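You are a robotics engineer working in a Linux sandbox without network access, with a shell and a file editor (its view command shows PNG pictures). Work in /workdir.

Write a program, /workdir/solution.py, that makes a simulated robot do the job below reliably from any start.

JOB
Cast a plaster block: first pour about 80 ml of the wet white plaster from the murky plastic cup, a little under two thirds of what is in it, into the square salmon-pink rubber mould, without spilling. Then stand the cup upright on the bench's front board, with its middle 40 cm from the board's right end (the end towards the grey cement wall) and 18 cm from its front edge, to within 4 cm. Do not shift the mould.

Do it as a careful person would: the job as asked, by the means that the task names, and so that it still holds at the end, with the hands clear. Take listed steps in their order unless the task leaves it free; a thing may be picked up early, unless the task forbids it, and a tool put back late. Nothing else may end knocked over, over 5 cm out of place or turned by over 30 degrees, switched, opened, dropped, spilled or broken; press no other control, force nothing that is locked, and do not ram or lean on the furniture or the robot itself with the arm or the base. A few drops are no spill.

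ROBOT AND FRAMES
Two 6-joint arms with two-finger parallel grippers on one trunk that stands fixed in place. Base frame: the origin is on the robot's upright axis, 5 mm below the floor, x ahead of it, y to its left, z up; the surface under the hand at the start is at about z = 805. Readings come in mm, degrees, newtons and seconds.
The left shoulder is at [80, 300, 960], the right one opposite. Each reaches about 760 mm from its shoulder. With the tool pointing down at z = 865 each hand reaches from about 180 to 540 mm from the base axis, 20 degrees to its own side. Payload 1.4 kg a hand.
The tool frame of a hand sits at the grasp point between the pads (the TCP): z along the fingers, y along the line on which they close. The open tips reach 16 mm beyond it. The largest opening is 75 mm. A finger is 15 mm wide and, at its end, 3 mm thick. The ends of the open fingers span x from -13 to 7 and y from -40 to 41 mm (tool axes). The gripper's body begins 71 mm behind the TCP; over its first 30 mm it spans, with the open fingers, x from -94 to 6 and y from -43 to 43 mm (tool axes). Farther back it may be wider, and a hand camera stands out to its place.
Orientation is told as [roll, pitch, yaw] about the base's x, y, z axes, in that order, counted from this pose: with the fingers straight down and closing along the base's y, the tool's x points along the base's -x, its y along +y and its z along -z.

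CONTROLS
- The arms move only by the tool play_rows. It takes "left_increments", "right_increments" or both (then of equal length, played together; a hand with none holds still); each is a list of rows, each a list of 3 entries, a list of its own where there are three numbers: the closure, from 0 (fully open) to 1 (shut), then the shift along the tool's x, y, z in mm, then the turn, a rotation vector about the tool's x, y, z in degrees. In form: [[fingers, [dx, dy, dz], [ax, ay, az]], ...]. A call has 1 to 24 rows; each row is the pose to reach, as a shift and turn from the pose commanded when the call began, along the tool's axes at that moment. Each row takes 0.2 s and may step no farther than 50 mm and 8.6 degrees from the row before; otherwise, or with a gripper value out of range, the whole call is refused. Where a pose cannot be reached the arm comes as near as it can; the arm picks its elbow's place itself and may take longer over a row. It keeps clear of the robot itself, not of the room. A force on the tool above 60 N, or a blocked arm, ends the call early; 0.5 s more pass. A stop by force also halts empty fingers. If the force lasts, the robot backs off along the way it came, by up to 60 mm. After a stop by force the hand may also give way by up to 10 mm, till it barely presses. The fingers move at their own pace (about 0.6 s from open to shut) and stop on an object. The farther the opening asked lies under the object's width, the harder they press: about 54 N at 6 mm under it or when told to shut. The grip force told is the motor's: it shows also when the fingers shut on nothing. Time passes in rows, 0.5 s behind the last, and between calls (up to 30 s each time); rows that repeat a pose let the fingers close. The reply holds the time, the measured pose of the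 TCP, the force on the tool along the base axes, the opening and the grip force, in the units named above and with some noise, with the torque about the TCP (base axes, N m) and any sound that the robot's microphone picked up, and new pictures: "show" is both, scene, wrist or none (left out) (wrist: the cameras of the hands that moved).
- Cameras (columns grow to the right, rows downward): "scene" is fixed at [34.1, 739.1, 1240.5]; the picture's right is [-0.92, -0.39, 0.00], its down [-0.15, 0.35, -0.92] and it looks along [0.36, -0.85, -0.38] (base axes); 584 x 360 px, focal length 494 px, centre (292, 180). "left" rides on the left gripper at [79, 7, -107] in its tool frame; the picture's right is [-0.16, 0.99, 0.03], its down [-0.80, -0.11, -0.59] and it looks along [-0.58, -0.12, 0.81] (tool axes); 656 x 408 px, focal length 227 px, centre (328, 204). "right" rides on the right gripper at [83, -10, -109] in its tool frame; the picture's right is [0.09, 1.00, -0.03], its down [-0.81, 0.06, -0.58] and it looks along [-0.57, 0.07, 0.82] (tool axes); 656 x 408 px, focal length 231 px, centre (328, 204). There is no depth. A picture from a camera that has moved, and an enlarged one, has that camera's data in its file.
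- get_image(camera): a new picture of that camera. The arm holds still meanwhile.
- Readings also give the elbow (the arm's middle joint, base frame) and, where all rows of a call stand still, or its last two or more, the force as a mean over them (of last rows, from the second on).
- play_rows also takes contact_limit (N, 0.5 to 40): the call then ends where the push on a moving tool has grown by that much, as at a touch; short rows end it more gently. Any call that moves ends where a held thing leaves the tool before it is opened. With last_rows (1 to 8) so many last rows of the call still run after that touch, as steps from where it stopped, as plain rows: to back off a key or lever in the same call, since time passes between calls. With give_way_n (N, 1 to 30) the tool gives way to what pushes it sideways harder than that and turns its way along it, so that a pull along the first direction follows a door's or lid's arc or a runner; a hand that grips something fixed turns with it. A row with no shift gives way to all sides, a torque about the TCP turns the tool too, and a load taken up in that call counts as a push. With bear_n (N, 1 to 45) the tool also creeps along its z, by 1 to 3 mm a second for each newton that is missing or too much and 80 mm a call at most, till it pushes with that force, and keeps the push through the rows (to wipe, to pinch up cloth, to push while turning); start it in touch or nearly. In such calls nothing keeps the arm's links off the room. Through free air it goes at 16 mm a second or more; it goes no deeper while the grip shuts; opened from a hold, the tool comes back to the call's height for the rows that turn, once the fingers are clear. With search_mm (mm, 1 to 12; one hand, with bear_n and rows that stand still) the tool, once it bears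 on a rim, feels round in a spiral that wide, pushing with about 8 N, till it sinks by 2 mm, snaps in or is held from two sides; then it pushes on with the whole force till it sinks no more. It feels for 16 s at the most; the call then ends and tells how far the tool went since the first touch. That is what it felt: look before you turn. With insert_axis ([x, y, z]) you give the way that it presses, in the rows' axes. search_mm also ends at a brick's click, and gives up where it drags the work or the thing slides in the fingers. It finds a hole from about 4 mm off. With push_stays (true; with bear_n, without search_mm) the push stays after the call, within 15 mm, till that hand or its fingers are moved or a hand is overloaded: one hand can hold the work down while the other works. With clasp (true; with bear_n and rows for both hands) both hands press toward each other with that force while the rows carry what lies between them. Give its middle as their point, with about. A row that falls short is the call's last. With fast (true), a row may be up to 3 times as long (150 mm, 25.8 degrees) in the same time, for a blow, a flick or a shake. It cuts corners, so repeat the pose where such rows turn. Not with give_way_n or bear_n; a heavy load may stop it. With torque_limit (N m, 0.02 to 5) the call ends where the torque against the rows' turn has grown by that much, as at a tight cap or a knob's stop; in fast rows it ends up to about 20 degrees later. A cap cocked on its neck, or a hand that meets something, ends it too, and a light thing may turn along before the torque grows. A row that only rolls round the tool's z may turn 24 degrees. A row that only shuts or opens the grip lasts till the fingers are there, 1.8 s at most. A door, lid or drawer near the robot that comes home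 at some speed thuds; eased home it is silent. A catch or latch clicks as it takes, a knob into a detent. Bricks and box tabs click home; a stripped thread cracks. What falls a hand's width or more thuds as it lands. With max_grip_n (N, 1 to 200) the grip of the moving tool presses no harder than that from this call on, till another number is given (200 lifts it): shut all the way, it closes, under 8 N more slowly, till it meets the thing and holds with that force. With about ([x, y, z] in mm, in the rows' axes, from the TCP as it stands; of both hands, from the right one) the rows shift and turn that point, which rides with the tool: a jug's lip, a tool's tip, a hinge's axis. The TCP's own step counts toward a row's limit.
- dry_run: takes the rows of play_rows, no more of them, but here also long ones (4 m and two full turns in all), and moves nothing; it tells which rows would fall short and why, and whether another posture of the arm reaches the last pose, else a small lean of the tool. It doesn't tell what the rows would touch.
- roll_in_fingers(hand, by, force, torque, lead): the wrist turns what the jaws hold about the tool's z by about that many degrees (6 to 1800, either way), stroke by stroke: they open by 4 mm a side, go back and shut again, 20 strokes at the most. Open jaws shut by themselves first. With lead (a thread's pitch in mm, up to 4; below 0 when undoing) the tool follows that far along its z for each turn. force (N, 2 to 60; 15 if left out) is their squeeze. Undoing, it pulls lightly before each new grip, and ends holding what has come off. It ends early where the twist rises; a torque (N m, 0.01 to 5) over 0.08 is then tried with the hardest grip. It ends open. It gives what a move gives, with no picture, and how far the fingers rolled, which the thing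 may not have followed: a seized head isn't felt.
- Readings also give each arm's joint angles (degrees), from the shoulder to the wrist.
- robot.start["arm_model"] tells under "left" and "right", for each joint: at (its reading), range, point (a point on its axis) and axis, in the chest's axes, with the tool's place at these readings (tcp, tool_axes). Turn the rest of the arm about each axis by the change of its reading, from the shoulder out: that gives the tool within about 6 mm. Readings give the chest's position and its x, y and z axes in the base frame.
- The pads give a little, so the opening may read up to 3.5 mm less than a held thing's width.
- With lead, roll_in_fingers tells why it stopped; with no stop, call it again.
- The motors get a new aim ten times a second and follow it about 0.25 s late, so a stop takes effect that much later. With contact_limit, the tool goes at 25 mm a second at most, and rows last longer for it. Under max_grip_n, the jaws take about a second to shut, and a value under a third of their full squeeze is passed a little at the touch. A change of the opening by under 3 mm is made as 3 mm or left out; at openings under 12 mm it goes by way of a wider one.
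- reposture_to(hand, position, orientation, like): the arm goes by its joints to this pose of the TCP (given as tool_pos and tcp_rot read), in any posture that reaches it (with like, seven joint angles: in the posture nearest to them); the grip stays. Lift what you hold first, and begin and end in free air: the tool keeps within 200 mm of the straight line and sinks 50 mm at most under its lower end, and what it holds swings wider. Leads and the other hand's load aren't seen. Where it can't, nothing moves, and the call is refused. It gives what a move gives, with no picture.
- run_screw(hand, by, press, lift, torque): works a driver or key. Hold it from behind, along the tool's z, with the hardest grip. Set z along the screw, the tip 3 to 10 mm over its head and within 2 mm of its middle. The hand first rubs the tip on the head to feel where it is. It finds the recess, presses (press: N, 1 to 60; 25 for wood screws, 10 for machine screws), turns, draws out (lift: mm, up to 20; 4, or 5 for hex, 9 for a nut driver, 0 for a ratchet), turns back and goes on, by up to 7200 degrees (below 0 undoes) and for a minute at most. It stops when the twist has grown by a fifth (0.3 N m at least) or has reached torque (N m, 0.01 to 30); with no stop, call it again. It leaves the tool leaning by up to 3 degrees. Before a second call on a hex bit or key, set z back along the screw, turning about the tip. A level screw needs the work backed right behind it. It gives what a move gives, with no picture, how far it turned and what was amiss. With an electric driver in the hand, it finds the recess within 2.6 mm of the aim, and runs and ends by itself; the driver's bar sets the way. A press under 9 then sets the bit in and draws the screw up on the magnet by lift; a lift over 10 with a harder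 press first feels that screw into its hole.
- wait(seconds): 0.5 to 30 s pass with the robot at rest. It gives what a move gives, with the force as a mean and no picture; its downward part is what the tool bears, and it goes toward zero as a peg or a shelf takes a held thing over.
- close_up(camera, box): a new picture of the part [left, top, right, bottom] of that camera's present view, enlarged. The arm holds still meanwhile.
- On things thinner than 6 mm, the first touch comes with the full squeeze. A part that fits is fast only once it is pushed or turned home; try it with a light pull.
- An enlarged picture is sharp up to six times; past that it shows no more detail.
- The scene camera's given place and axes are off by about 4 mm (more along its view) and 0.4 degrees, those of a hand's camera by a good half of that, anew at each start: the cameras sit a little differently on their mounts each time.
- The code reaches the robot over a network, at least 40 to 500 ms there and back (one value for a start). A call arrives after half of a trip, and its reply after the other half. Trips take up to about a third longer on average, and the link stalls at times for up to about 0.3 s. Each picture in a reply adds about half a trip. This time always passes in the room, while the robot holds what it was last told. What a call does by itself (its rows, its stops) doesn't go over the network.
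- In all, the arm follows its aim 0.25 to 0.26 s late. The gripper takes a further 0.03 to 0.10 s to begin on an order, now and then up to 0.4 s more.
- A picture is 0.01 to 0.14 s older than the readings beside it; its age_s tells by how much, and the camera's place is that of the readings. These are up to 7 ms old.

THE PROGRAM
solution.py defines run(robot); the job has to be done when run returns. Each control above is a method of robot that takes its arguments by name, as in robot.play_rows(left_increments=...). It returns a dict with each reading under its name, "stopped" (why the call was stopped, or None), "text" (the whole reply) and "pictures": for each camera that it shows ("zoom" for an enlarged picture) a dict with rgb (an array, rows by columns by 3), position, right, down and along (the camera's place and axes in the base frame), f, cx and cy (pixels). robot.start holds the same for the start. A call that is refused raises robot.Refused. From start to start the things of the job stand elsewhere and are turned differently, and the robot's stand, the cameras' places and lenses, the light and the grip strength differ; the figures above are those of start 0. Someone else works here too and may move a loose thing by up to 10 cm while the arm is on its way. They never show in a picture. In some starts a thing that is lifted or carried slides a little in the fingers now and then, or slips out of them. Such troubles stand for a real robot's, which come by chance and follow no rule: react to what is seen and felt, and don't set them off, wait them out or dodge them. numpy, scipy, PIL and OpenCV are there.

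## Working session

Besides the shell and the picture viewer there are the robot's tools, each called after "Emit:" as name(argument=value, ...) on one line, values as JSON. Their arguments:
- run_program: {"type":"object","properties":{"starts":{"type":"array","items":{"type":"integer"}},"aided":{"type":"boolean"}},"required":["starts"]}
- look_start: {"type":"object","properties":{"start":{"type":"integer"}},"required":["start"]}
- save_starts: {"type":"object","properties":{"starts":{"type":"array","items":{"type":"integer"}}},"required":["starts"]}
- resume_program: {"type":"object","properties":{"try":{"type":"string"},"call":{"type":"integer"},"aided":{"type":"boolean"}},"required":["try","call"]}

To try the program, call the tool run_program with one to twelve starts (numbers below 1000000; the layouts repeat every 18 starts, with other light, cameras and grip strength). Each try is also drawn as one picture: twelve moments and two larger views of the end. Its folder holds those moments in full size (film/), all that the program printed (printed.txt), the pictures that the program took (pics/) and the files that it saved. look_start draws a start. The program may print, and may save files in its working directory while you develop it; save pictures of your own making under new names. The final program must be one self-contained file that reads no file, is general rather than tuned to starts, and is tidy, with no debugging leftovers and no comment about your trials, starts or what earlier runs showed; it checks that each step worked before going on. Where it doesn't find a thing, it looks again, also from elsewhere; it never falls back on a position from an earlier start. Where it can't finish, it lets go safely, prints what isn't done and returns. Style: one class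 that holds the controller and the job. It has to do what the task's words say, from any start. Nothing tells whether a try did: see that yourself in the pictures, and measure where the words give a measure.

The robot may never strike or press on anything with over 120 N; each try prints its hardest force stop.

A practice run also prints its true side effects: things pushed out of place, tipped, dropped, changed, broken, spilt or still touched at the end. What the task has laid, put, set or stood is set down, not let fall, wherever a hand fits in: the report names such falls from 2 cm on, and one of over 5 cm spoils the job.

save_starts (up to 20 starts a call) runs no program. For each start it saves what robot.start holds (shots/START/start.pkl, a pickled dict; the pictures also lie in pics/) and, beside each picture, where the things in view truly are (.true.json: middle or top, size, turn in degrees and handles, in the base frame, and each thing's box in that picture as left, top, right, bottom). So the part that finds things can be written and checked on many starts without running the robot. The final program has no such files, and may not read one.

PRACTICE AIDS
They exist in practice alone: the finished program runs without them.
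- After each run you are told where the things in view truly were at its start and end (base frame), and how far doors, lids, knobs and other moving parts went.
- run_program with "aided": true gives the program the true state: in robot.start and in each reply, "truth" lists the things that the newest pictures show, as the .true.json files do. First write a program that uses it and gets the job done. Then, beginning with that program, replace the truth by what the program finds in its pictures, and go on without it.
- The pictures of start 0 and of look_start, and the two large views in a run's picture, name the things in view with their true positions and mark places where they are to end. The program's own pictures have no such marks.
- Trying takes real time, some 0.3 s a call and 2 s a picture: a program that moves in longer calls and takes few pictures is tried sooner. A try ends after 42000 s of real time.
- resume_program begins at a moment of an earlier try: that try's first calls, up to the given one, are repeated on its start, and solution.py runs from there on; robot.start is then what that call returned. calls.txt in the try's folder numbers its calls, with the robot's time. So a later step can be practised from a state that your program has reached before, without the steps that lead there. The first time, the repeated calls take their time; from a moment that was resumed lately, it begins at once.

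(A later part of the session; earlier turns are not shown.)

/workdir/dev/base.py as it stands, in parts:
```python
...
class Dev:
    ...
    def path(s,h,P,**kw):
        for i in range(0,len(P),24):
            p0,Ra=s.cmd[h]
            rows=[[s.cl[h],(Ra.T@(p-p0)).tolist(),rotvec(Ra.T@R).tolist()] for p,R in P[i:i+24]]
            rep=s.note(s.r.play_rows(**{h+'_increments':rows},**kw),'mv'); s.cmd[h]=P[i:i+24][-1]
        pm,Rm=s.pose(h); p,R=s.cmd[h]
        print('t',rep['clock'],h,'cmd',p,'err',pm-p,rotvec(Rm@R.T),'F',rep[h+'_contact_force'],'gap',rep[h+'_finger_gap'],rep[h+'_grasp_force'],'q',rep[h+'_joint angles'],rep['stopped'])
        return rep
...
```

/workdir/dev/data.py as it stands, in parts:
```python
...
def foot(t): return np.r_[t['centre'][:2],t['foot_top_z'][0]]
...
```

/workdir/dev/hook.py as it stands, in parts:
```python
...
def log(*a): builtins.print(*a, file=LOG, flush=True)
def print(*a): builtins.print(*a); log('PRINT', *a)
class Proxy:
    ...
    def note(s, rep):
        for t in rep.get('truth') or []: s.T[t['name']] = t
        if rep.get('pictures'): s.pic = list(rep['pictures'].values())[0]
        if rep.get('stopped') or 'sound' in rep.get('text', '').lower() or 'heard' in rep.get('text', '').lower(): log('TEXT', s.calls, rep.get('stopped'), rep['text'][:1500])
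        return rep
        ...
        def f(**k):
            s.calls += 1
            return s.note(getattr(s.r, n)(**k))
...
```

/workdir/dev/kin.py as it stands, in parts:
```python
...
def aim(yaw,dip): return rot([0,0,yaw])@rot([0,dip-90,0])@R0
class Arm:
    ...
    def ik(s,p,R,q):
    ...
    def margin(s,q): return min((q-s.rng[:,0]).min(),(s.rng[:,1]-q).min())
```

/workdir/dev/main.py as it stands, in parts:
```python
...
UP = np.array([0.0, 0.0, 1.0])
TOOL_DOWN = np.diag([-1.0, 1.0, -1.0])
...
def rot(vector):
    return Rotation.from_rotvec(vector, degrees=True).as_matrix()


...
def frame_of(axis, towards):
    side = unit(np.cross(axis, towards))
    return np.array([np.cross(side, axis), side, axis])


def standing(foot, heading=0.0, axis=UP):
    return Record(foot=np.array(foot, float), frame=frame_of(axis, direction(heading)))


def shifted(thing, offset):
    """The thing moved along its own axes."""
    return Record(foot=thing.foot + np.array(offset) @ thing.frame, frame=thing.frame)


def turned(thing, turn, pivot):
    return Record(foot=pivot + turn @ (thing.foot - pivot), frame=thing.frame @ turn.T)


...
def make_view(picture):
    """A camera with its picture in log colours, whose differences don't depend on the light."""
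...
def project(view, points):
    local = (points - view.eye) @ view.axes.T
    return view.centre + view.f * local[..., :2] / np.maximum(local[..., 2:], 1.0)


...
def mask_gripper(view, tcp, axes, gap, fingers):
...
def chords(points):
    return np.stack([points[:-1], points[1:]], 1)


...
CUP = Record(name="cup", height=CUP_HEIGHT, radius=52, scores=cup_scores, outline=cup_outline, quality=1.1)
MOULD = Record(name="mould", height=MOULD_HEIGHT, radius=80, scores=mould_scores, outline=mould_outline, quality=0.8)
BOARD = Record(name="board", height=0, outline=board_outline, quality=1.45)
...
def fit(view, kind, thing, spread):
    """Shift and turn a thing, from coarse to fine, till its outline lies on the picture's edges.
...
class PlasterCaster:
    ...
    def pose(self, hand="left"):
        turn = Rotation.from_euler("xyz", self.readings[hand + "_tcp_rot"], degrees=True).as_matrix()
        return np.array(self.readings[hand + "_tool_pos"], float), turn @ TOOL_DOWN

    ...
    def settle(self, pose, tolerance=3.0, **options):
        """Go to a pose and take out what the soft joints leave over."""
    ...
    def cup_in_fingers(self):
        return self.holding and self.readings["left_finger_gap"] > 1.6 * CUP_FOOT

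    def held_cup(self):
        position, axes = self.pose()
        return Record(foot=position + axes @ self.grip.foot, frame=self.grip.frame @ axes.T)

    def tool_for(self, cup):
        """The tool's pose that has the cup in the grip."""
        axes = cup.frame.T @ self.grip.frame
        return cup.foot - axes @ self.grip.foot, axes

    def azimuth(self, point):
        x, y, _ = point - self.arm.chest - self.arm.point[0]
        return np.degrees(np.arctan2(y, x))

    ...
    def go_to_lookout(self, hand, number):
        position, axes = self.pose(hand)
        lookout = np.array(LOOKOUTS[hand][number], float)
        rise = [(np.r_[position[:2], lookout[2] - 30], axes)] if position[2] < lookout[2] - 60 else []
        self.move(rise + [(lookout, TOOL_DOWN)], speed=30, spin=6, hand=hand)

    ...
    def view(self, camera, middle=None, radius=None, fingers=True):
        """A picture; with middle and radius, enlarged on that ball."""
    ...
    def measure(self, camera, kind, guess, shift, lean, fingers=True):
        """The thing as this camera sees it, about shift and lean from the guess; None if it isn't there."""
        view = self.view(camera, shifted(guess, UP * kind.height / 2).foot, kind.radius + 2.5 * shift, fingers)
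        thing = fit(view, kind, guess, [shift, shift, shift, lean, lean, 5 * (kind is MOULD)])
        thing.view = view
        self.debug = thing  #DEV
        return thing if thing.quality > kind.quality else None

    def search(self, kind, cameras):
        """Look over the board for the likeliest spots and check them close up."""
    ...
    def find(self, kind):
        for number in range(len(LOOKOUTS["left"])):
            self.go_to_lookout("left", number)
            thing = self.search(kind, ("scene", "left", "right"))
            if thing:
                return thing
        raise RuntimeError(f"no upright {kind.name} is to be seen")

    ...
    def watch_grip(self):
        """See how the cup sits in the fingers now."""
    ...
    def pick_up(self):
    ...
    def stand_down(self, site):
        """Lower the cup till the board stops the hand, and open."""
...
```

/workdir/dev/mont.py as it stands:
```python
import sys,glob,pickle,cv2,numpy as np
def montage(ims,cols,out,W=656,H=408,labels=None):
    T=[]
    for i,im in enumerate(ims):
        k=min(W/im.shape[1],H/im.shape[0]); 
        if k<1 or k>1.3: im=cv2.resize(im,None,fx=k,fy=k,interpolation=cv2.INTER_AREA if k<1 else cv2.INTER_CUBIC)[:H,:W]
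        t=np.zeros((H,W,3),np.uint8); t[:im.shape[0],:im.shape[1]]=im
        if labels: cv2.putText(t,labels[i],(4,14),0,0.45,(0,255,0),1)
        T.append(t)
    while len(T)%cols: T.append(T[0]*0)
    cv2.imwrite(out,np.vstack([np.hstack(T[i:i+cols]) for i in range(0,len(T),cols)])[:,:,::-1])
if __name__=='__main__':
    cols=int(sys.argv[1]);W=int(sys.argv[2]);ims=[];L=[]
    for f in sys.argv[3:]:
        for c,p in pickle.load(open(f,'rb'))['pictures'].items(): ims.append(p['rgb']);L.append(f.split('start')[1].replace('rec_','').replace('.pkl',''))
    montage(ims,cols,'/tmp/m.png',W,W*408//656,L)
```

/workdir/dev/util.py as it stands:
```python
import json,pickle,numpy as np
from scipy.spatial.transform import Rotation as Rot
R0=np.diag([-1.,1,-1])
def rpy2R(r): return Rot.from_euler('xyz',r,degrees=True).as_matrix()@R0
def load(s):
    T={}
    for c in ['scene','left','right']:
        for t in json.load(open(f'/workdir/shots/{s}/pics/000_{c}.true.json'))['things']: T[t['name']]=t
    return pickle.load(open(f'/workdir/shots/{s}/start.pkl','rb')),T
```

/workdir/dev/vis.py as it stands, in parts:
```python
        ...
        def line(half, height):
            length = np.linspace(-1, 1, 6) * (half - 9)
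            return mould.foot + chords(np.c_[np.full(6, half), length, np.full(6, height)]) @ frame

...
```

```bash
cd /workdir/runs; python3 - <<'E'
import re
for s in range(12):
    L=[l for l in open(f'009_start{s}/log.txt') if l.startswith('X')]
    print(s,' | '.join(re.sub(r'\s+',' ',l[l.index('['):].strip()) for l in L[:4]))
    l=L[4];i=l.index('[(');print('   ',l[:i],' '.join(f'{F}:{g}/{f:.0f}' for F,g,f in eval(l[i:])))
E
cd ../dev; cat > show.py <<'E'
import sys,glob,pickle,os
from main import *
from mont import montage
np.set_printoptions(precision=1,suppress=True,linewidth=200)
K=dict(cup=CUP,mould=MOULD,board=BOARD)
def th(t): return Record(foot=t[0].copy(),frame=t[1].copy())
def load(f):
    d=pickle.load(open(f,'rb'));v=make_view(d['pic']);v.rgb=d['pic']['rgb'];v.d=d;c=d['camera']
    v.name=f.split('start')[1].replace('v_','')[:-4]
    if c!='scene':
        v.tcp=np.array(d['last'][c+'_tool_pos']);v.R=Rotation.from_euler('xyz',d['last'][c+'_tcp_rot'],degrees=True).as_matrix()@TOOL_DOWN
        mask_gripper(v,v.tcp,v.R,d['last'][c+'_finger_gap'],d['fingers'])
    for k in('fit','lev'):
        g=f.replace('/v_',f'/{k}_');setattr(v,k,pickle.load(open(g,'rb')) if os.path.exists(g) else None)
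    return v
def draw(v,groups,crop=True,gain=None,col=(0,255,0)):
    im=v.rgb;o=np.zeros(2);k=1
    P=np.vstack([project(v,g[0]) for g in groups]) if groups else np.zeros((0,2,2))
    if crop and groups:
        lo=P.reshape(-1,2).min(0);hi=P.reshape(-1,2).max(0);m=0.15*(hi-lo).max()
        lo=np.clip(lo-m,0,[im.shape[1]-9,im.shape[0]-9]).astype(int);hi=np.maximum(hi+m,lo+9).astype(int)
        im=im[lo[1]:hi[1],lo[0]:hi[0]];o=lo;k=400/max(im.shape[:2])
    im=np.clip(im*(gain or 120/np.median(im.max(2))),0,255).astype(np.uint8)
    im=cv2.resize(im,None,fx=k,fy=k,interpolation=cv2.INTER_CUBIC)
    for a,b in np.clip((P-o+0.5)*k-0.5,-2000,2000):
        a,b=0.65*a+0.35*b,0.35*a+0.65*b
        cv2.line(im,tuple((a*16).astype(int)),tuple((b*16).astype(int)),col,1,cv2.LINE_AA,4)
    return im
def render(v,crop=True):
    g=K[v.fit['kind']].outline(v,th(v.fit['out'])) if v.fit else []
    if v.lev: g+=[(chords(x[::3]),) for x in v.lev['debug'][1]]
    return draw(v,g,crop),v.name+(' q%.2f'%v.fit['q'] if v.fit else '')
def pick(run,pat):
    import re
    out=[]
    for r in sorted(glob.glob(f'/workdir/runs/{run}'),key=lambda s:(s.split('start')[0],int(s.split('start')[1]))):
        L=open(r+'/log.txt').read().split('\n')
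        for i,l in enumerate(L):
            if l.startswith(' view') and re.search(pat,l.split('TRUE')[0].rstrip()+' '+(L[i+1].strip() if 'FIT' in L[i+1] else '')): out.append(f'{r}/v_{int(l.split()[1]):03d}.pkl')
    return out
if __name__=='__main__':
    run,pat,cols,W,H=sys.argv[1:6];fs=pick(run,pat)
    if len(sys.argv)>7: fs=eval('fs[%s]'%sys.argv[7])
    ims,L=zip(*[render(load(f),len(sys.argv)<7 or sys.argv[6]=='c') for f in fs[:48]]);print(len(fs))
    montage(list(ims),int(cols),'/tmp/m.png',int(W),int(H),L)
E
python3 show.py '009_start[0358]' 'scene pick_up>set_f' 4 480 300
```

```text
0 [-1.1 0.4 32.2] (61.7, 7.7) | [-6.4 0.1 31.9] (62.6, 5.3) | [-10. 0.6 34.9] (62.3, 4.7) | [-15.6 -0.5 32.2] (57.7, 3.7)
    X ramp 1 [-10.9  -0.1  30.6]  4:61.1/6 6:61.1/5 8:61.1/6 10:60.8/8 12:60.8/9 14:60.1/12 16:60.1/12 18:59.8/15 20:59.2/19 22:59.2/19 24:59.2/21 27:58.6/24 30:58.3/30 34:58.3/30 40:58.3/29
1 [-0.5 0.4 32.7] (61.3, 5.4) | [-7.6 0. 32.8] (60.4, 6.9) | [-11.6 -0.1 32.8] (59.8, 4.7) | [-14.8 0.5 33.6] (56.2, 7.2)
    X ramp 0 [-1.1 -0.2 32.5]  4:61.0/4 6:61.0/4 8:61.0/5 10:60.1/7 12:57.6/7 14:52.4/10 16:47.4/11 18:44.5/16 20:37.9/16 22:33.8/20 24:30.8/20 27:26.7/25 30:26.7/28 34:26.6/33 40:26.6/33
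2 [-1.5 0.2 32. ] (60.6, 6.6) | [-8. 0.3 31.7] (59.3, 3.1) | [-10.7 0.1 32.4] (57.8, 3.7) | [-15.7 -0.4 33.1] (54.3, 5.5)
    X ramp 1 [-11.9   0.1  29.5]  4:57.6/2 6:53.4/6 8:53.4/7 10:53.4/6 12:53.0/8 14:50.9/10 16:49.6/13 18:46.9/14 20:45.0/16 22:42.6/19 24:40.1/21 27:37.4/24 30:28.9/27 34:25.8/28 40:25.6/39
3 [-2.8 -1. 31.6] (61.4, 6.1) | [-6.4 0.6 32.3] (61.4, 7.0) | [-11. 1. 33.8] (62.4, 4.8) | [-14.5 0.9 33. ] (62.4, 4.9)
    X ramp 0 [-0.9 -0.4 32.5]  4:61.4/6 6:61.4/6 8:61.4/6 10:61.4/7 12:60.5/10 14:60.5/10 16:60.2/13 18:59.8/15 20:59.5/18 22:59.2/19 24:58.9/23 27:58.9/23 30:58.6/28 34:58.6/28 40:57.0/32
4 [-0.5 0.3 33.8] (60.8, 3.2) | [-6.6 -0.5 32.8] (59.6, 7.9) | [-12.1 -0.2 32.2] (60.8, 3.2) | [-14.1 -0.2 33.7] (59.2, 2.4)
    X ramp 0 [-0.9 -0.1 33.5]  4:60.8/3 6:57.6/8 8:57.6/8 10:57.6/8 12:57.6/8 14:54.4/9 16:52.0/10 18:47.6/13 20:44.2/15 22:41.8/17 24:36.6/20 27:29.4/25 30:26.2/26 34:25.8/33 40:25.8/33
5 [ 0.8 0.1 33.1] (61.8, 7.7) | [-5.8 -0.4 34. ] (62.4, 2.9) | [-11.9 0.2 32. ] (58.2, 7.6) | [-13.7 -0. 33. ] (56.1, 7.3)
    X ramp 0 [-1.4 -0.5 32.6]  4:61.5/7 6:61.5/7 8:61.5/7 10:61.5/7 12:61.5/7 14:60.6/12 16:60.6/13 18:60.6/13 20:60.0/17 22:60.0/17 24:59.7/22 27:59.1/27 30:59.1/27 34:57.0/30 40:56.1/31
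6 [-1.1 -0.8 31.8] (61.5, 6.0) | [-6. 1. 33.6] (62.6, 4.6) | [-12. -0.5 32. ] (60.2, 5.3) | [-15.5 0.2 32.8] (58.8, 6.2)
    X ramp 1 [-13.1   0.4  29.9]  4:60.2/6 6:60.2/6 8:60.2/6 10:59.5/7 12:59.2/8 14:58.8/12 16:58.5/13 18:57.8/17 20:57.8/18 22:57.5/18 24:55.8/21 27:54.1/23 30:50.7/26 34:50.7/26 40:46.2/30
7 [-0.3 -0.2 32.9] (62.4, 2.7) | [-6. 0.5 32.5] (62.1, 2.8) | [-10.4 -0.1 33.4] (61.2, 6.6) | [-15.3 -0.3 32. ] (58.2, 5.0)
    X ramp 1 [-10.4  -0.7  30.8]  4:60.9/6 6:60.9/6 8:60.9/5 10:60.3/10 12:60.3/10 14:60.3/10 16:60.0/15 18:60.0/14 20:59.4/20 22:59.4/20 24:59.4/20 27:59.1/26 30:59.1/26 34:58.5/32 40:58.5/32
8 [-0.7 -0.4 33.5] (63.8, 3.5) | [-6.5 -0.8 32.8] (63.1, 7.5) | [-11.5 1.1 32.9] (61.4, 9.1) | [-15.1 -0. 32.9] (59.5, 8.2)
    X ramp 1 [-11.1  -0.3  29.9]  4:62.1/2 6:61.0/8 8:61.0/8 10:61.0/9 12:61.0/8 14:60.9/10 16:60.4/15 18:60.4/15 20:60.2/17 22:59.8/22 24:59.8/22 27:59.3/28 30:59.3/28 34:59.2/34 40:59.0/34
9 [-1.3 0.1 32.1] (62.2, 7.4) | [-5.7 -0.3 34. ] (63.7, 3.9) | [-11.5 0.2 32.7] (62.9, 5.9) | [-15.2 0.1 32.4] (61.0, 8.7)
    X ramp 0 [-0.9  0.4 32.3]  4:63.5/2 6:62.1/9 8:62.1/9 10:62.1/9 12:62.1/9 14:61.4/13 16:61.4/13 18:61.3/15 20:60.6/19 22:60.8/19 24:60.6/21 27:60.2/25 30:60.0/26 34:59.5/31 40:59.5/32
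10 [-0.7 -1.1 33.2] (63.7, 4.7) | [-5.3 -0.3 34.2] (63.7, 6.3) | [-11.8 0.9 32.6] (62.3, 7.2) | [-15. 0. 33.7] (61.4, 7.5)
    X ramp 1 [-12.    0.9  30.5]  4:61.7/8 6:61.7/8 8:61.7/8 10:61.7/8 12:61.7/8 14:61.6/10 16:61.0/14 18:61.0/14 20:60.8/16 22:60.3/21 24:60.3/21 27:59.8/26 30:59.8/26 34:59.4/32 40:59.4/32
11 [-1.4 0.2 32.2] (61.9, 8.2) | [-5.9 -0.5 33.2] (63.4, 3.0) | [-11.4 0.5 31.8] (61.0, 5.6) | [-14.6 0.2 33.8] (60.8, 3.9)
    X ramp 1 [-12.4   0.4  29.1]  4:59.8/6 6:59.8/6 8:59.8/6 10:58.9/12 12:58.8/12 14:58.8/12 16:58.8/12 18:58.5/15 20:58.1/20 22:58.1/20 24:58.1/20 27:57.5/26 30:57.5/28 34:57.3/32 40:57.1/32
16
```

View /tmp/m.png

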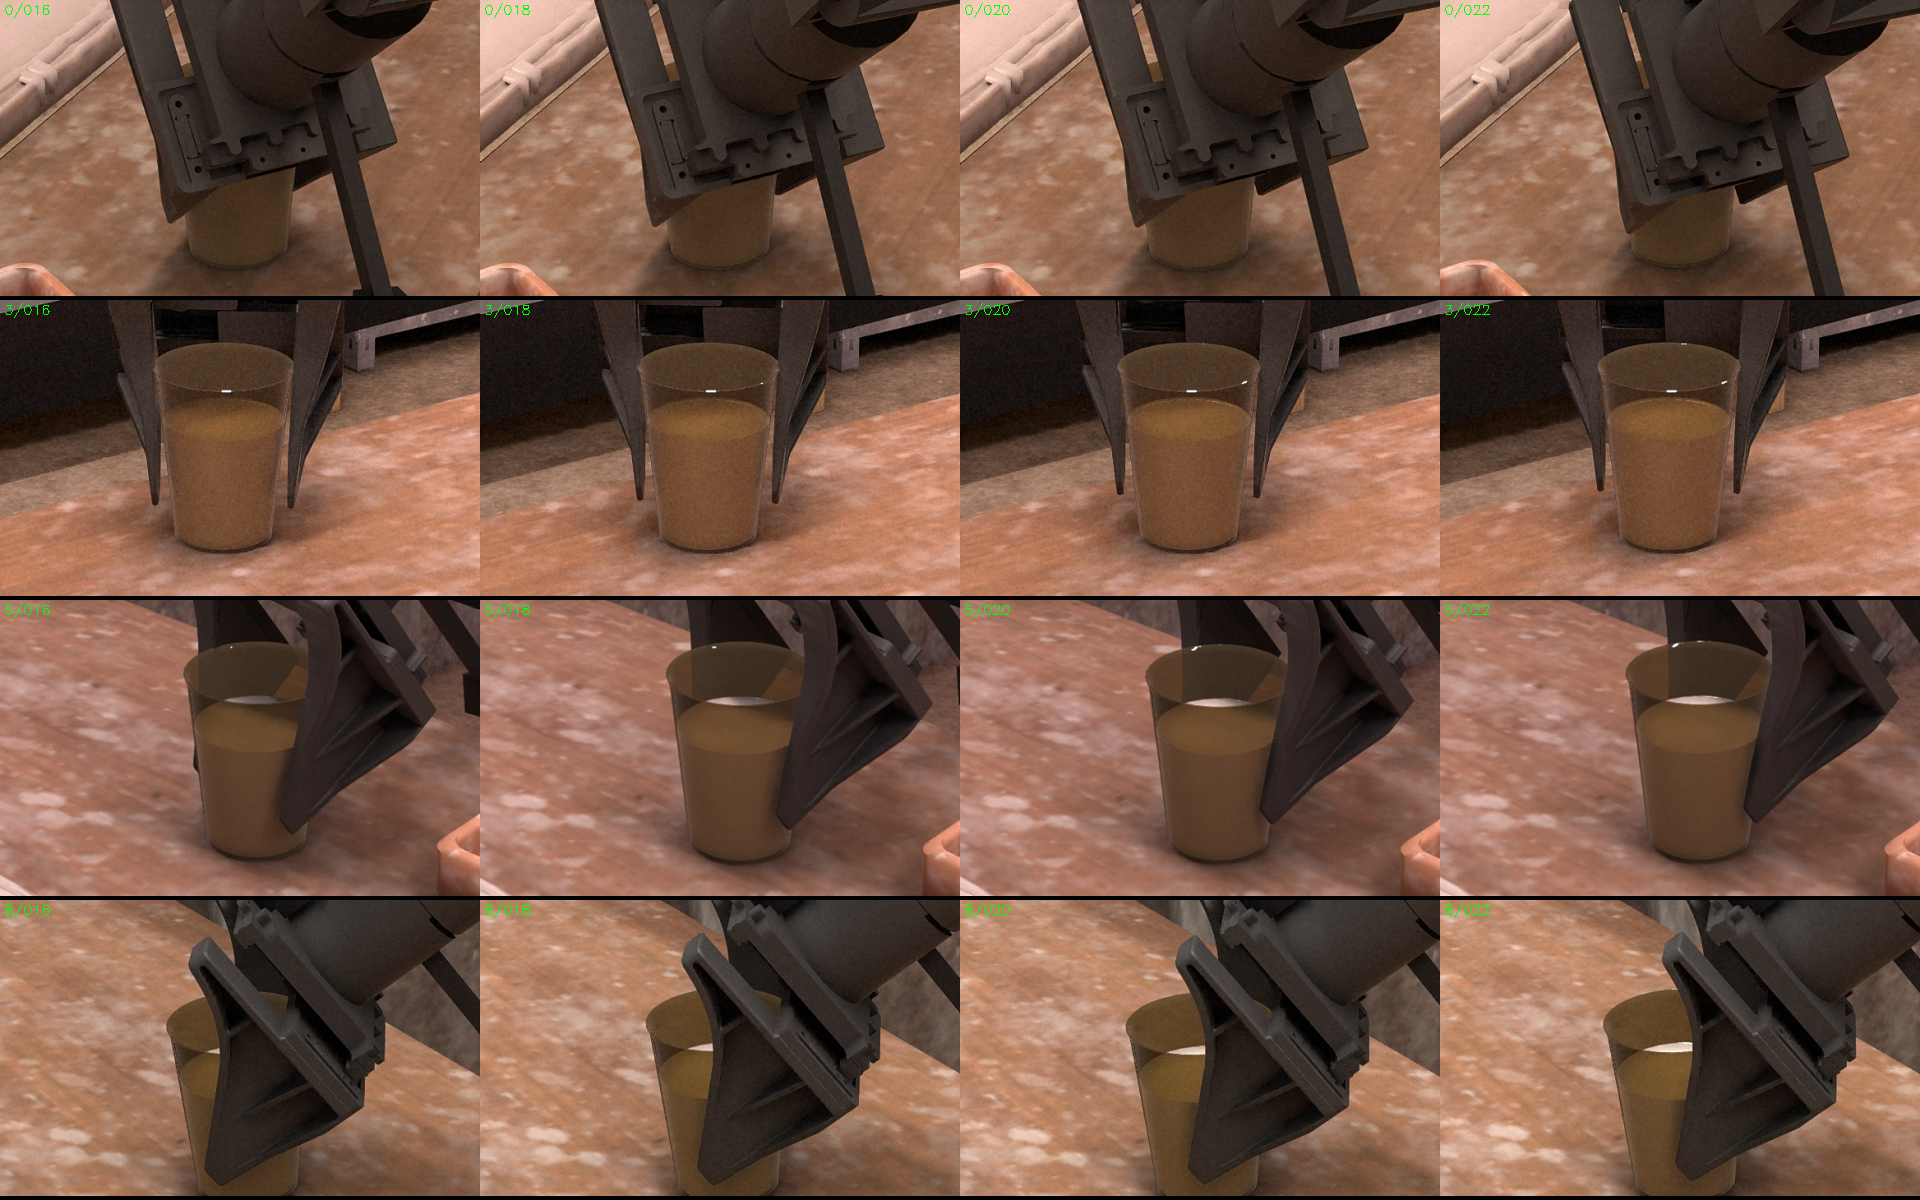

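```bash
cd /workdir/dev; cat > x2.py <<'E'

CFG=[(37,33,1,8),(37,33,14,8),(31,42,13,8),(45,20,8,8),(50,28,-5,8),(20,66,3,8)]
class Done(Exception): pass
class X(Dev):
    inner=False
    def squeeze(s,F,n=8):
        s.holding=bool(F)
        s.readings=s.robot.play_rows(left_increments=[[1 if F else 0,[0,0,0],[0,0,0]]]*n,max_grip_n=F or 10)
        return s.readings['left_finger_gap'],s.readings['left_grasp_force']
    def tt(s):
        s.view('left'); return s.robot.T['murky plastic cup']['tilt']
    def set_fingers(s,shut):
        if not shut: return s.squeeze(0,4)
        cup=s.site; h=np.degrees(np.arctan2(*cup.frame[0,1::-1]))
        for dip,H,b,F in CFG:
            d=np.radians(dip)
            s.grip=shifted(Record(foot=np.zeros(3),frame=frame_of(np.array([-np.cos(d),0,-np.sin(d)]),UP)),[b,0,-H])
            for i in range(2):
                c=s.measure('left',CUP,cup,5,1,fingers=False)
                if c: cup=standing(c.foot,h,c.frame[2])
                s.settle(s.tool_for(cup),tolerance=2,speed=6)
            rel=cup.frame@(s.pose()[0]-cup.foot)
            g=s.squeeze(F-.1,12)
            up=shifted(cup,UP*28); s.settle(s.tool_for(up),tolerance=5,speed=8); o=[s.tt()]
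            for t in (15,33,0):
                s.settle(s.tool_for(turned(up,rot(up.frame[1]*t),up.foot)),tolerance=5,spin=4); s.readings=s.robot.wait(seconds=2); o.append(s.tt())
                if t==33: s.view('scene',up.foot+50*UP,110)
            log('X',dip,H,b,F,rel,g,o,s.readings['left_finger_gap'])
            try: s.watch_grip()
            except RuntimeError: pass
            s.stand_down(cup); cup=standing(s.site.foot,h,cup.frame[2])
        raise Done
def run(robot):
    d=X(Proxy(robot))
    try: d.go_to_lookout('right',0); d.pick_up()
    except (Done,RuntimeError) as e: print(e)
E
cat main.py hook.py x2.py > ../solution.py
```

```text
(no output)
```

Emit:
run_program(starts=[0,1,2,4,5,8], aided=true)

```text
start 0: the program ran to its end; ended at 303 s after 274 calls; force stops 0; side effects: the hand isn't clear of cup; picture: runs/010_start0/film.png
truly, at the start (base frame, mm): murky plastic cup middle [398.0, 25.0, 847.0], turned 69.0 degrees; square block mould middle [434.0, 204.0, 819.0], turned 58.0 degrees; right of the front board top [433.0, -204.0, 805.0], turned -86.0 degrees; front cornice mould middle [587.0, 463.0, 821.0], turned -86.0 degrees; back cornice mould middle [746.0, 474.0, 821.0], turned -86.0 degrees
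truly, at the end (base frame, mm): murky plastic cup middle [432.0, 14.0, 847.0], turned 65.0 degrees; square block mould middle [434.0, 204.0, 819.0], turned 58.0 degrees; right of the front board top [433.0, -204.0, 805.0], turned -86.0 degrees

start 1: the program ran to its end; ended at 211 s after 222 calls; force stops 0; side effects: cup is still touched; picture: runs/010_start1/film.png
truly, at the start (base frame, mm): murky plastic cup middle [445.0, -17.0, 837.0], turned 49.0 degrees; square block mould middle [424.0, 237.0, 809.0], turned -46.0 degrees; right of the front board top [476.0, -211.0, 795.0], turned -89.0 degrees
truly, at the end (base frame, mm): murky plastic cup middle [494.0, -57.0, 848.0], turned 47.0 degrees; square block mould middle [424.0, 237.0, 809.0], turned -46.0 degrees; right of the front board top [476.0, -211.0, 795.0], turned -89.0 degrees
the left arm does not reach its pose

start 2: the program ran to its end; ended at 246 s after 235 calls; force stops 0; side effects: none; picture: runs/010_start2/film.png
truly, at the start (base frame, mm): murky plastic cup middle [422.0, -48.0, 840.0], turned -61.0 degrees; square block mould middle [492.0, 201.0, 811.0], turned -101.0 degrees; right of the front board top [413.0, -250.0, 797.0], turned -96.0 degrees; front cornice mould middle [681.0, 379.0, 813.0], turned -96.0 degrees
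truly, at the end (base frame, mm): murky plastic cup middle [411.0, -57.0, 840.0], turned -30.0 degrees; square block mould middle [492.0, 201.0, 811.0], turned -101.0 degrees; right of the front board top [413.0, -250.0, 797.0], turned -96.0 degrees
the cup is not in the fingers

start 4: the program ran to its end; ended at 237 s after 277 calls; force stops 0; side effects: cup broken; the hand isn't clear of cup; picture: runs/010_start4/film.png
truly, at the start (base frame, mm): murky plastic cup middle [424.0, -27.0, 852.0], turned 77.0 degrees; square block mould middle [478.0, 215.0, 823.0], turned -16.0 degrees; right of the front board top [409.0, -291.0, 809.0], turned -96.0 degrees; front cornice mould middle [678.0, 338.0, 825.0], turned -96.0 degrees; back cornice mould middle [837.0, 321.0, 825.0], turned -96.0 degrees
truly, at the end (base frame, mm): murky plastic cup middle [452.0, -51.0, 852.0], turned 73.0 degrees; square block mould middle [478.0, 215.0, 823.0], turned -16.0 degrees; right of the front board top [409.0, -291.0, 809.0], turned -96.0 degrees

start 5: the program ran to its end; ended at 323 s after 280 calls; force stops 0; side effects: the hand isn't clear of cup; picture: runs/010_start5/film.png
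truly, at the start (base frame, mm): murky plastic cup middle [473.0, 54.0, 844.0], turned 117.0 degrees; square block mould middle [389.0, 205.0, 816.0], turned 3.0 degrees; right of the front board top [467.0, -182.0, 802.0], turned -87.0 degrees; front cornice mould middle [636.0, 480.0, 818.0], turned -87.0 degrees; back cornice mould middle [796.0, 488.0, 818.0], turned -87.0 degrees
truly, at the end (base frame, mm): murky plastic cup middle [496.0, 32.0, 844.0], turned 118.0 degrees; square block mould middle [389.0, 205.0, 816.0], turned 3.0 degrees; right of the front board top [467.0, -182.0, 802.0], turned -87.0 degrees

start 8: the program ran to its end; ended at 164 s after 181 calls; force stops 0; side effects: cup is still touched; picture: runs/010_start8/film.png
truly, at the start (base frame, mm): murky plastic cup middle [505.0, -52.0, 836.0], turned -128.0 degrees; square block mould middle [534.0, 203.0, 808.0], turned -106.0 degrees; right of the front board top [471.0, -277.0, 794.0], turned -94.0 degrees
truly, at the end (base frame, mm): murky plastic cup middle [540.0, -71.0, 863.0], turned -133.0 degrees; square block mould middle [534.0, 203.0, 808.0], turned -106.0 degrees; right of the front board top [471.0, -277.0, 794.0], turned -94.0 degrees
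the left arm does not reach its pose
```

```bash
cd /workdir/runs; grep "^X\|TEXT" 010_*/log.txt | cut -c1-200
```

```text
010_start0/log.txt:X 37 33 1 8 [-0.4  0.7 33.5] (62.3, 7.8) [1, 13, 18, 14] 62.0
010_start0/log.txt:X 37 33 14 8 [-15.4   0.2  33.1] (58.3, 8.4) [0, 15, 33, 0] 58.3
010_start0/log.txt:X 31 42 13 8 [-12.2   0.   42.8] (60.5, 7.8) [1, 13, 30, 2] 60.5
010_start0/log.txt:X 45 20 8 8 [-8.6  0.8 18.6] (60.5, 9.2) [5, 11, 27, 5] 60.5
010_start0/log.txt:X 50 28 -5 8 [ 5.6  0.1 28.7] (60.8, 4.1) [4, 12, 29, 4] 60.1
010_start0/log.txt:X 20 66 3 8 [-2.3 -0.2 67.6] (65.4, 8.4) [1, 12, 15, 19] 65.4
010_start1/log.txt:X 37 33 1 8 [ 0.3  1.2 33.5] (61.3, 5.1) [3, 12, 20, 14] 61.3
010_start1/log.txt:X 37 33 14 8 [-13.3   0.2  34.3] (58.3, 5.3) [6, 20, 37, 13] 58.6
010_start1/log.txt:X 31 42 13 8 [-12.3  -0.1  42.6] (57.6, 7.9) [1, 14, 24, 9] 57.4
010_start1/log.txt:X 45 20 8 8 [-6.3 -0.5 20.3] (55.6, 5.5) [3, 10, 26, 8] 55.5
010_start2/log.txt:X 37 33 1 8 [-0.1 -0.6 33.3] (61.6, 5.1) [2, 12, 19, 14] 60.8
010_start2/log.txt:X 37 33 14 8 [-15.2   0.   31.9] (54.5, 5.3) [1, 14, 32, 1] 53.0
010_start2/log.txt:X 31 42 13 8 [-13.5  -0.4  41.6] (56.0, 6.2) [1, 14, 31, 2] 55.9
010_start2/log.txt:X 45 20 8 8 [-7.3  0.3 19.9] (57.4, 4.9) [1, 14, 30, 3] 57.4
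010_start2/log.txt:X 50 28 -5 8 [ 6.6  0.6 28.9] (59.9, 7.1) [3, 12, 24, 7] 59.7
010_start2/log.txt:TEXT 235 stopped in row 4 (left hand): the held thing left the tool; the commanded pose is now the measured one clock: 245.9
010_start4/log.txt:X 37 33 1 8 [-0.   0.8 34.3] (58.2, 8.0) [1, 13, 30, 2] 58.2
010_start4/log.txt:X 37 33 14 8 [-13.6   1.   33.8] (58.8, 6.5) [2, 16, 34, 2] 57.8
010_start4/log.txt:TEXT 123 None clock: 99.3
010_start4/log.txt:X 31 42 13 8 [-12.6   0.1  42.2] (55.6, 9.2) [1, 15, 32, 0] 55.6
010_start4/log.txt:X 45 20 8 8 [-10.3   0.1  17.2] (53.2, 7.2) [4, 11, 29, 4] 50.8
010_start4/log.txt:X 50 28 -5 8 [ 6.3  0.6 28.4] (54.6, 7.0) [2, 12, 29, 3] 53.6
010_start4/log.txt:X 20 66 3 8 [-2.4 -1.  65.1] (55.6, 10.6) [2, 13, 28, 9] 55.4
010_start5/log.txt:X 37 33 1 8 [-1.5 -0.2 32.3] (61.8, 8.5) [1, 13, 31, 1] 61.5
010_start5/log.txt:X 37 33 14 8 [-13.8  -0.3  34.7] (57.6, 5.4) [0, 15, 33, 2] 56.4
010_start5/log.txt:X 31 42 13 8 [-12.5   0.6  42.1] (57.9, 6.1) [1, 14, 32, 1] 57.9
010_start5/log.txt:X 45 20 8 8 [-9.1 -0.2 17.2] (60.0, 6.1) [0, 14, 32, 1] 60.0
010_start5/log.txt:X 50 28 -5 8 [ 6.3 -0.6 28.8] (60.9, 4.4) [3, 11, 27, 8] 60.3
010_start5/log.txt:X 20 66 3 8 [-2.8 -0.6 65. ] (65.1, 8.5) [0, 15, 32, 1] 65.1
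010_start8/log.txt:X 37 33 1 8 [-2.   0.9 31.7] (62.6, 11.0) [2, 12, 27, 12] 61.9
010_start8/log.txt:X 37 33 14 8 [-14.6  -0.7  33. ] (60.2, 8.0) [4, 28, 42, 13] 58.0
010_start8/log.txt:X 31 42 13 8 [-13.2  -0.6  43.3] (61.0, 5.1) [13, 18, 17, 4] 60.5
```

```bash
cd /workdir/runs; grep -i "sound\|heard" 0{08,09,10}_*/log.txt | cut -c1-250; grep -B6 -A26 "TEXT 123" 010_start4/log.txt | cut -c1-220; for s in 1 2 4 6; do grep -A22 TEXT 009_start$s/log.txt | grep -i "TEXT\|left_finger\|left_grasp\|sound" | tr '\n' ' '; echo; done; grep -B8 "TEXT 235" 010_start2/log.txt | cut -c1-200
```

```text
008_start1/log.txt:heard: crack
008_start2/log.txt:heard: crack
008_start4/log.txt:heard: crack
009_start1/log.txt:heard: crack
009_start2/log.txt:heard: crack
009_start4/log.txt:heard: crack
009_start6/log.txt:heard: crack
010_start4/log.txt:heard: crack
mv 117 t 92.4 l pick_up>set_fingers>settle [414.6 -28.9 854.6] err [ 0.2  0.5 -0.1] [-0.3 -0.1  0.2] F [0.3, 1.0, 2.5] gap 74.8 0.0 tilt 0.0
 view 37 left pick_up>set_fingers TRUE cup [417.0, -22.0, 852.0] t0 z809.0 mould [478.0, 215.0, 823.0]
  FIT 37 left cup ok q1.11 [420.3 -34.9 813. ] d [-4.9  5.2 -0.4] turn [-0.  -0.3 -0. ] tilt 3.3
mv 120 t 93.6 l pick_up>set_fingers>settle [407.2 -22.7 845.7] err [-2.1  1.5 -8.5] [0.6 1.2 0.1] F [1.3, -1.2, -1.8] gap 74.8 0.0 tilt 0.0
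mv 121 t 94.6 l pick_up>set_fingers>settle [408.5 -23.6 851.2] err [-0.8  0.6 -3. ] [0.1 0.4 0.1] F [0.5, -0.9, -1.8] gap 74.8 0.1 tilt 0.0
mv 122 t 95.3 l pick_up>set_fingers>settle [409.7 -24.4 854.4] err [ 0.4 -0.2  0.2] [ 0.  -0.3  0.2] F [2.9, -1.1, -2.8] gap 74.8 0.1 tilt 0.0
TEXT 123 None clock: 99.3
left_tool_pos: [410.2, -24.5, 855.5]
left_tcp_rot: [-1.2, -62.6, -41.4]
left_contact_force: [2.6, -1.5, -0.4]
left_mean force: [2.0, -1.61, -0.58]
left_torque: [-0.05, 0.06, -0.04]
left_finger_gap: 55.6
left_grasp_force: 9.2
left_joint angles: [42.8, 23.8, 0.0, 131.2, -37.6, 90.1, 0.7]
left_elbow: [153.0, 213.8, 1201.9]
right_tool_pos: [313.0, -329.0, 999.9]
right_tcp_rot: [0.1, 0.0, -0.1]
right_contact_force: [3.4, -0.2, 1.2]
right_mean force: [3.44, 0.5, 1.53]
right_torque: [0.0, -0.03, -0.04]
right_finger_gap: 75.0
right_grasp_force: 0.1
right_joint angles: [-5.7, 5.9, 0.0, 93.9, 80.3, 89.9, -5.5]
right_elbow: [107.0, -304.8, 1222.8]
left joints allow a turn about the tool's z of: [120.0, -120.0]
chest position: [-0.1, 0.0, 960.2]
chest axes: [[1.0, 0.0, 0.0], [0.0, 1.0, 0.0], [0.0, 0.0, 1.0]]
heard: crack
mv 124 t 100.6 l pick_up>set_fingers>settle [400.5 -14.1 863.9] err [ -7.9   8.7 -18.3] [2.4 2.5 0.1] F [-0.8, -0.2, -8.2] gap 55.6 9.1 tilt 0.0
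mv 125 t 101.8 l pick_up>set_fingers>settle [408.  -22.3 879.2] err [-0.4  0.5 -3. ] [ 0.7  0.5 -0.1] F [1.2, -0.6, -4.5] gap 55.6 9.7 tilt 0.0
 view 38 left pick_up>set_fingers TRUE cup [414.0, -20.0, 875.0] t1 z831.0 mould [478.0, 215.0, 823.0]
mv 127 t 103.2 l pick_up>set_fingers>settle [417.8 -33.2 900.4] err [ 1.1 -2.8 15.7] [-1.6 -1.7 -0.3] F [-6.1, 6.9, -2.4] gap 55.6 8.6 tilt 0.0
TEXT 76 None clock: 76.2 left_finger_gap: 52.4 left_grasp_force: 9.8 
TEXT 73 None clock: 80.7 left_finger_gap: 50.9 left_grasp_force: 10.4 
TEXT 70 None clock: 65.1 left_finger_gap: 54.4 left_grasp_force: 9.0 
TEXT 82 None clock: 109.1 left_finger_gap: 50.7 left_grasp_force: 26.3 
mv 226 t 233.5 l pick_up>set_fingers>settle [424.6 -44.8 876.1] err [ 1.3 -1.1  1. ] [-0.4 -0.4  0.1] F [2.3, -1.5, -1.0] gap 74.7 0.0 tilt 0.0
mv 227 t 234.4 l pick_up>set_fingers>settle [422.2 -44.8 875.3] err [-1.1 -1.1  0.2] [-0.3 -0.1 -0.2] F [3.8, -3.6, -2.9] gap 74.7 0.0 tilt 0.0
 view 66 left pick_up>set_fingers TRUE cup [426.0, -52.0, 840.0] t0 z797.0 mould [492.0, 201.0, 811.0]
  FIT 66 left cup NO q0.80 [425.  -44.4 807.9] d [ 0.4  0.8 -1.1] turn [-2.7 -0.6 -0. ] tilt 2.3
mv 230 t 235.9 l pick_up>set_fingers>settle [421.1 -42.6 873.1] err [-2.2  1.1 -2. ] [0.2 0.3 0.1] F [0.7, -1.1, -3.2] gap 74.7 0.1 tilt 0.0
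mv 231 t 236.8 l pick_up>set_fingers>settle [421.7 -42.1 872.8] err [-1.6  1.6 -2.3] [0.2 0.4 0.1] F [-0.5, 0.4, -1.7] gap 74.7 0.1 tilt 0.0
mv 232 t 237.7 l pick_up>set_fingers>settle [423.5 -43.8 875.3] err [ 0.2 -0.1  0.2] [0.1 0.2 0.1] F [-0.5, 0.2, -3.0] gap 74.7 0.1 tilt 0.0
mv 234 t 243.2 l pick_up>set_fingers>settle [416.  -36.1 881.1] err [ -7.7   7.8 -22. ] [2.6 2.9 0.1] F [-0.8, 0.0, -4.2] gap 63.6 5.3 tilt 0.0
TEXT 235 stopped in row 4 (left hand): the held thing left the tool; the commanded pose is now the measured one clock: 245.9
```

```bash
cd /workdir/dev; cat > t9.py <<'E'
from data import *
from kin import *
import util
d,T=util.load(0)
A=Arm(d['arm_model']['left'],np.array(d['chest position']))
def m(A,p,R,q0):
    q,e=A.ik(np.array(p,float),R,q0); return A.margin(q) if e<1 else -e
for dip in (45,53,60):
  print('dip',dip,list(range(50,131,10)))
  for r in (300,400,480,540,580,600,620,640):
    print(r,np.round([m(A,[60+r,300,833],aim(dy+180,180-dip),[0,40,90,50,70,-90]) for dy in range(50,131,10)]),np.round([m(A,[60+r,300,833],aim(dy+180,180-dip),[0,40,90,50,110,90]) for dy in range(50,131,10)]))
E
python3 t9.py
```

```text
dip 45 [50, 60, 70, 80, 90, 100, 110, 120, 130]
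300 [13. 28. 41. 43. 33. 24. 16.  9.  2.] [-461. -525. -607.   43.   33.   24.   16.    9.    2.]
400 [   1.   16.   31.   37.   23.   10.  -18. -105. -165.] [-429. -485. -550.   37.   23.   10.  -18. -126. -170.]
480 [ -13.   11.   25.   25.    4.  -80. -105. -122. -136.] [-415. -468. -528. -607.    4.  -74. -105. -122. -137.]
540 [ -22.    8.   22.   -6.  -43.  -72.  -79. -107. -126.] [-408. -459. -516. -590.  -43.  -61.  -86. -110. -130.]
580 [ -27.    6.   -6.  -39.  -64.  -87. -109. -129. -146.] [-404. -454. -511. -581.  -63.  -92. -120. -144. -164.]
600 [ -29.    6.  -22.  -51.  -84. -103. -123. -142. -158.] [-403. -452. -508. -575.  -86. -111. -139. -163. -181.]
620 [ -31.   -5.  -37.  -72. -103. -120. -139. -157. -172.] [-401. -450. -506. -563. -592. -132. -160. -182. -199.]
640 [ -32.  -24.  -56.  -88. -121. -138. -155. -172. -187.] [-400. -448. -503. -548. -609. -155. -182. -203. -218.]
dip 53 [50, 60, 70, 80, 90, 100, 110, 120, 130]
300 [11. 24. 36. 46. 37. 29. 22. 16. 11.] [-453. -507. -566. -640.   37.   29.   22.   16.   11.]
400 [   2.   15.   28.   39.   27.   16.    6.  -31. -112.] [-429. -479. -532. -593.   27.   16.    6.  -31. -125.]
480 [  -9.   11.   23.   27.   11.  -77.  -90. -103. -115.] [-418. -466. -517. -574.   11.  -77.  -90. -103. -115.]
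540 [ -17.    8.   21.   -4.  -36.  -48.  -71.  -90. -106.] [-413. -459. -509. -564. -632.  -59.  -81. -101. -118.]
580 [ -21.    7.   -9.  -38.  -63.  -80.  -98. -115. -130.] [-410. -456. -505. -559. -610.  -80.  -98. -117. -134.]
600 [ -22.    6.  -27.  -56.  -81.  -97. -114. -130. -144.] [-409. -454. -503. -557. -588.  -99. -119. -138. -155.]
620 [ -24.  -16.  -44.  -72. -100. -115. -131. -146. -160.] [-408. -453. -501. -555. -605. -120. -141. -160. -176.]
640 [ -27.  -33.  -60.  -88. -117. -134. -149. -163. -176.] [-406. -452. -500. -548. -600. -143. -163. -182. -196.]
dip 60 [50, 60, 70, 80, 90, 100, 110, 120, 130]
300 [ 8. 21. 32. 43. 40. 33. 27. 22. 17.] [-445. -494. -543. -595.   40.   33.   27.   22.   17.]
400 [  1.  13.  25.  37.  30.  21.  12.   4. -30.] [-427. -473. -520. -568. -622.   21.   12.    4.  -30.]
480 [ -9.  10.  22.  28.  14. -35. -80. -89. -98.] [-419. -463. -509. -556. -608.  -35.  -66.  -81.  -94.]
540 [-15.   8.  20.  -3. -26. -43. -61. -77. -91.] [-414. -458. -503. -549. -600.  -49.  -67.  -84.  -99.]
580 [ -18.    7.  -15.  -39.  -60.  -75.  -90. -104. -117.] [-412. -455. -500. -546. -596.  -70.  -89. -106. -120.]
600 [ -20.   -4.  -31.  -56.  -80.  -93. -107. -121. -133.] [-411. -454. -498. -544. -594.  -86. -108. -116. -132.]
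620 [ -21.  -24.  -48.  -72.  -97. -112. -125. -138. -150.] [-410. -453. -497. -543. -586. -102. -125. -140. -155.]
640 [ -33.  -41.  -64.  -89. -113. -131. -144. -156. -167.] [-409. -452. -496. -541. -600. -129. -148. -164. -178.]
```

```bash
cd /workdir/dev; cat > x3.py <<'E'

CFG=[(45,84,5,8),(45,84,5,15),(45,84,5,30),(55,83,4,30),(45,84,5,54)]
class Done(Exception): pass
class X(Dev):
    cl=0.
    def cup_in_fingers(s): return True
    def squeeze(s,F,n=8):
        s.robot.cl=1 if F else 0.62
        s.readings=s.robot.play_rows(left_increments=[[s.robot.cl,[0,0,0],[0,0,0]]]*n,max_grip_n=F or 20)
        return s.readings['left_finger_gap'],s.readings['left_grasp_force']
    def tt(s):
        s.view('left'); return s.robot.T['murky plastic cup']['tilt']
    def set_fingers(s,shut): s.squeeze(0,4)
    def go(s):
        s.mould=s.find(MOULD);cup=s.find(CUP); h=s.azimuth(cup.foot); cup=standing(cup.foot,h); s.squeeze(0,4)
        for k,(dip,H,b,F) in enumerate(CFG):
            d=np.radians(dip)
            s.grip=shifted(Record(foot=np.zeros(3),frame=frame_of(np.array([-np.cos(d),0,-np.sin(d)]),UP)),[b,31,-H])
            for back,up,sh,le in [(50,55,15,3),(0,30,5,1),(0,0,5,1),(0,0,4,1)][k>0:]:
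                s.settle(s.tool_for(shifted(cup,[-back,0,up])),tolerance=2+up/10,speed=7+back/3)
                c=s.measure('left',CUP,cup,sh,le)
                if c: cup=standing(c.foot,h,c.frame[2])
            rel=cup.frame@(s.pose()[0]-cup.foot)
            g=s.squeeze(F-.1,10); o=[s.tt()]
            up=shifted(cup,UP*28); s.settle(s.tool_for(up),tolerance=5,speed=8); o+=[s.tt()]
            s.measure('left',CUP,s.held_cup(),4,4)
            for ax,t in ((1,30),(0,-30),(0,0)):
                s.settle(s.tool_for(turned(up,rot(up.frame[ax]*t),up.foot+60*UP)),tolerance=5,spin=4); s.readings=s.robot.wait(seconds=2); o.append(s.tt())
                if t: s.view('scene',up.foot+50*UP,110)
            log('X',dip,H,b,F,rel,g,o,s.readings['left_finger_gap'])
            s.stand_down(cup); cup=standing(np.r_[s.site.foot[:2],cup.foot[2]],h,cup.frame[2])
class P2(Proxy):
    cl=0
    def play_rows(s,**k):
        for r in k.get('left_increments',[]): r[0]=s.cl
        s.calls+=1
        return s.note(s.r.play_rows(**k))
def run(robot):
    d=X(P2(robot))
    try: d.go_to_lookout('right',0); d.go()
    except (Done,RuntimeError) as e: print(e)
E
cat main.py hook.py x3.py > ../solution.py
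```

```text
(no output)
```

Emit:
run_program(starts=[0,1,2,4,5], aided=true)

```text
start 0: the program ran to its end; ended at 269 s after 237 calls; force stops 0; side effects: the hand isn't clear of cup; picture: runs/011_start0/film.png
truly, at the start (base frame, mm): murky plastic cup middle [398.0, 25.0, 847.0], turned 69.0 degrees; square block mould middle [434.0, 204.0, 819.0], turned 58.0 degrees; right of the front board top [433.0, -204.0, 805.0], turned -86.0 degrees; front cornice mould middle [587.0, 463.0, 821.0], turned -86.0 degrees; back cornice mould middle [746.0, 474.0, 821.0], turned -86.0 degrees
truly, at the end (base frame, mm): murky plastic cup middle [388.0, -16.0, 847.0], turned 72.0 degrees; square block mould middle [434.0, 204.0, 819.0], turned 58.0 degrees; right of the front board top [433.0, -204.0, 805.0], turned -86.0 degrees

start 1: the program ran to its end; ended at 164 s after 173 calls; force stops 0; side effects: cup is still touched; picture: runs/011_start1/film.png
truly, at the start (base frame, mm): murky plastic cup middle [445.0, -17.0, 837.0], turned 49.0 degrees; square block mould middle [424.0, 237.0, 809.0], turned -46.0 degrees; right of the front board top [476.0, -211.0, 795.0], turned -89.0 degrees
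truly, at the end (base frame, mm): murky plastic cup middle [437.0, -46.0, 869.0], turned 46.0 degrees; square block mould middle [424.0, 237.0, 809.0], turned -46.0 degrees; right of the front board top [476.0, -211.0, 795.0], turned -89.0 degrees
the left arm does not reach its pose

start 2: the program ran to its end; ended at 132 s after 123 calls; force stops 0; side effects: none; picture: runs/011_start2/film.png
truly, at the start (base frame, mm): murky plastic cup middle [422.0, -48.0, 840.0], turned -61.0 degrees; square block mould middle [492.0, 201.0, 811.0], turned -101.0 degrees; right of the front board top [413.0, -250.0, 797.0], turned -96.0 degrees; front cornice mould middle [681.0, 379.0, 813.0], turned -96.0 degrees
truly, at the end (base frame, mm): murky plastic cup middle [410.0, -63.0, 840.0], turned -41.0 degrees; square block mould middle [492.0, 201.0, 811.0], turned -101.0 degrees; right of the front board top [413.0, -250.0, 797.0], turned -96.0 degrees
the left arm was stopped: stopped in row 3 (left hand): the held thing left the tool; the commanded pose is now the measured one

start 4: the program ran to its end; ended at 164 s after 188 calls; force stops 0; side effects: cup is still touched; picture: runs/011_start4/film.png
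truly, at the start (base frame, mm): murky plastic cup middle [424.0, -27.0, 852.0], turned 77.0 degrees; square block mould middle [478.0, 215.0, 823.0], turned -16.0 degrees; right of the front board top [409.0, -291.0, 809.0], turned -96.0 degrees; front cornice mould middle [678.0, 338.0, 825.0], turned -96.0 degrees; back cornice mould middle [837.0, 321.0, 825.0], turned -96.0 degrees
truly, at the end (base frame, mm): murky plastic cup middle [412.0, -62.0, 881.0], turned 61.0 degrees; square block mould middle [478.0, 215.0, 823.0], turned -16.0 degrees; right of the front board top [409.0, -291.0, 809.0], turned -96.0 degrees
the left arm does not reach its pose

start 5: the program ran to its end; ended at 206 s after 177 calls; force stops 0; side effects: cup is still touched; picture: runs/011_start5/film.png
truly, at the start (base frame, mm): murky plastic cup middle [473.0, 54.0, 844.0], turned 117.0 degrees; square block mould middle [389.0, 205.0, 816.0], turned 3.0 degrees; right of the front board top [467.0, -182.0, 802.0], turned -87.0 degrees; front cornice mould middle [636.0, 480.0, 818.0], turned -87.0 degrees; back cornice mould middle [796.0, 488.0, 818.0], turned -87.0 degrees
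truly, at the end (base frame, mm): murky plastic cup middle [469.0, 32.0, 876.0], turned 138.0 degrees; square block mould middle [389.0, 205.0, 816.0], turned 3.0 degrees; right of the front board top [467.0, -182.0, 802.0], turned -87.0 degrees
the left arm does not reach its pose
```

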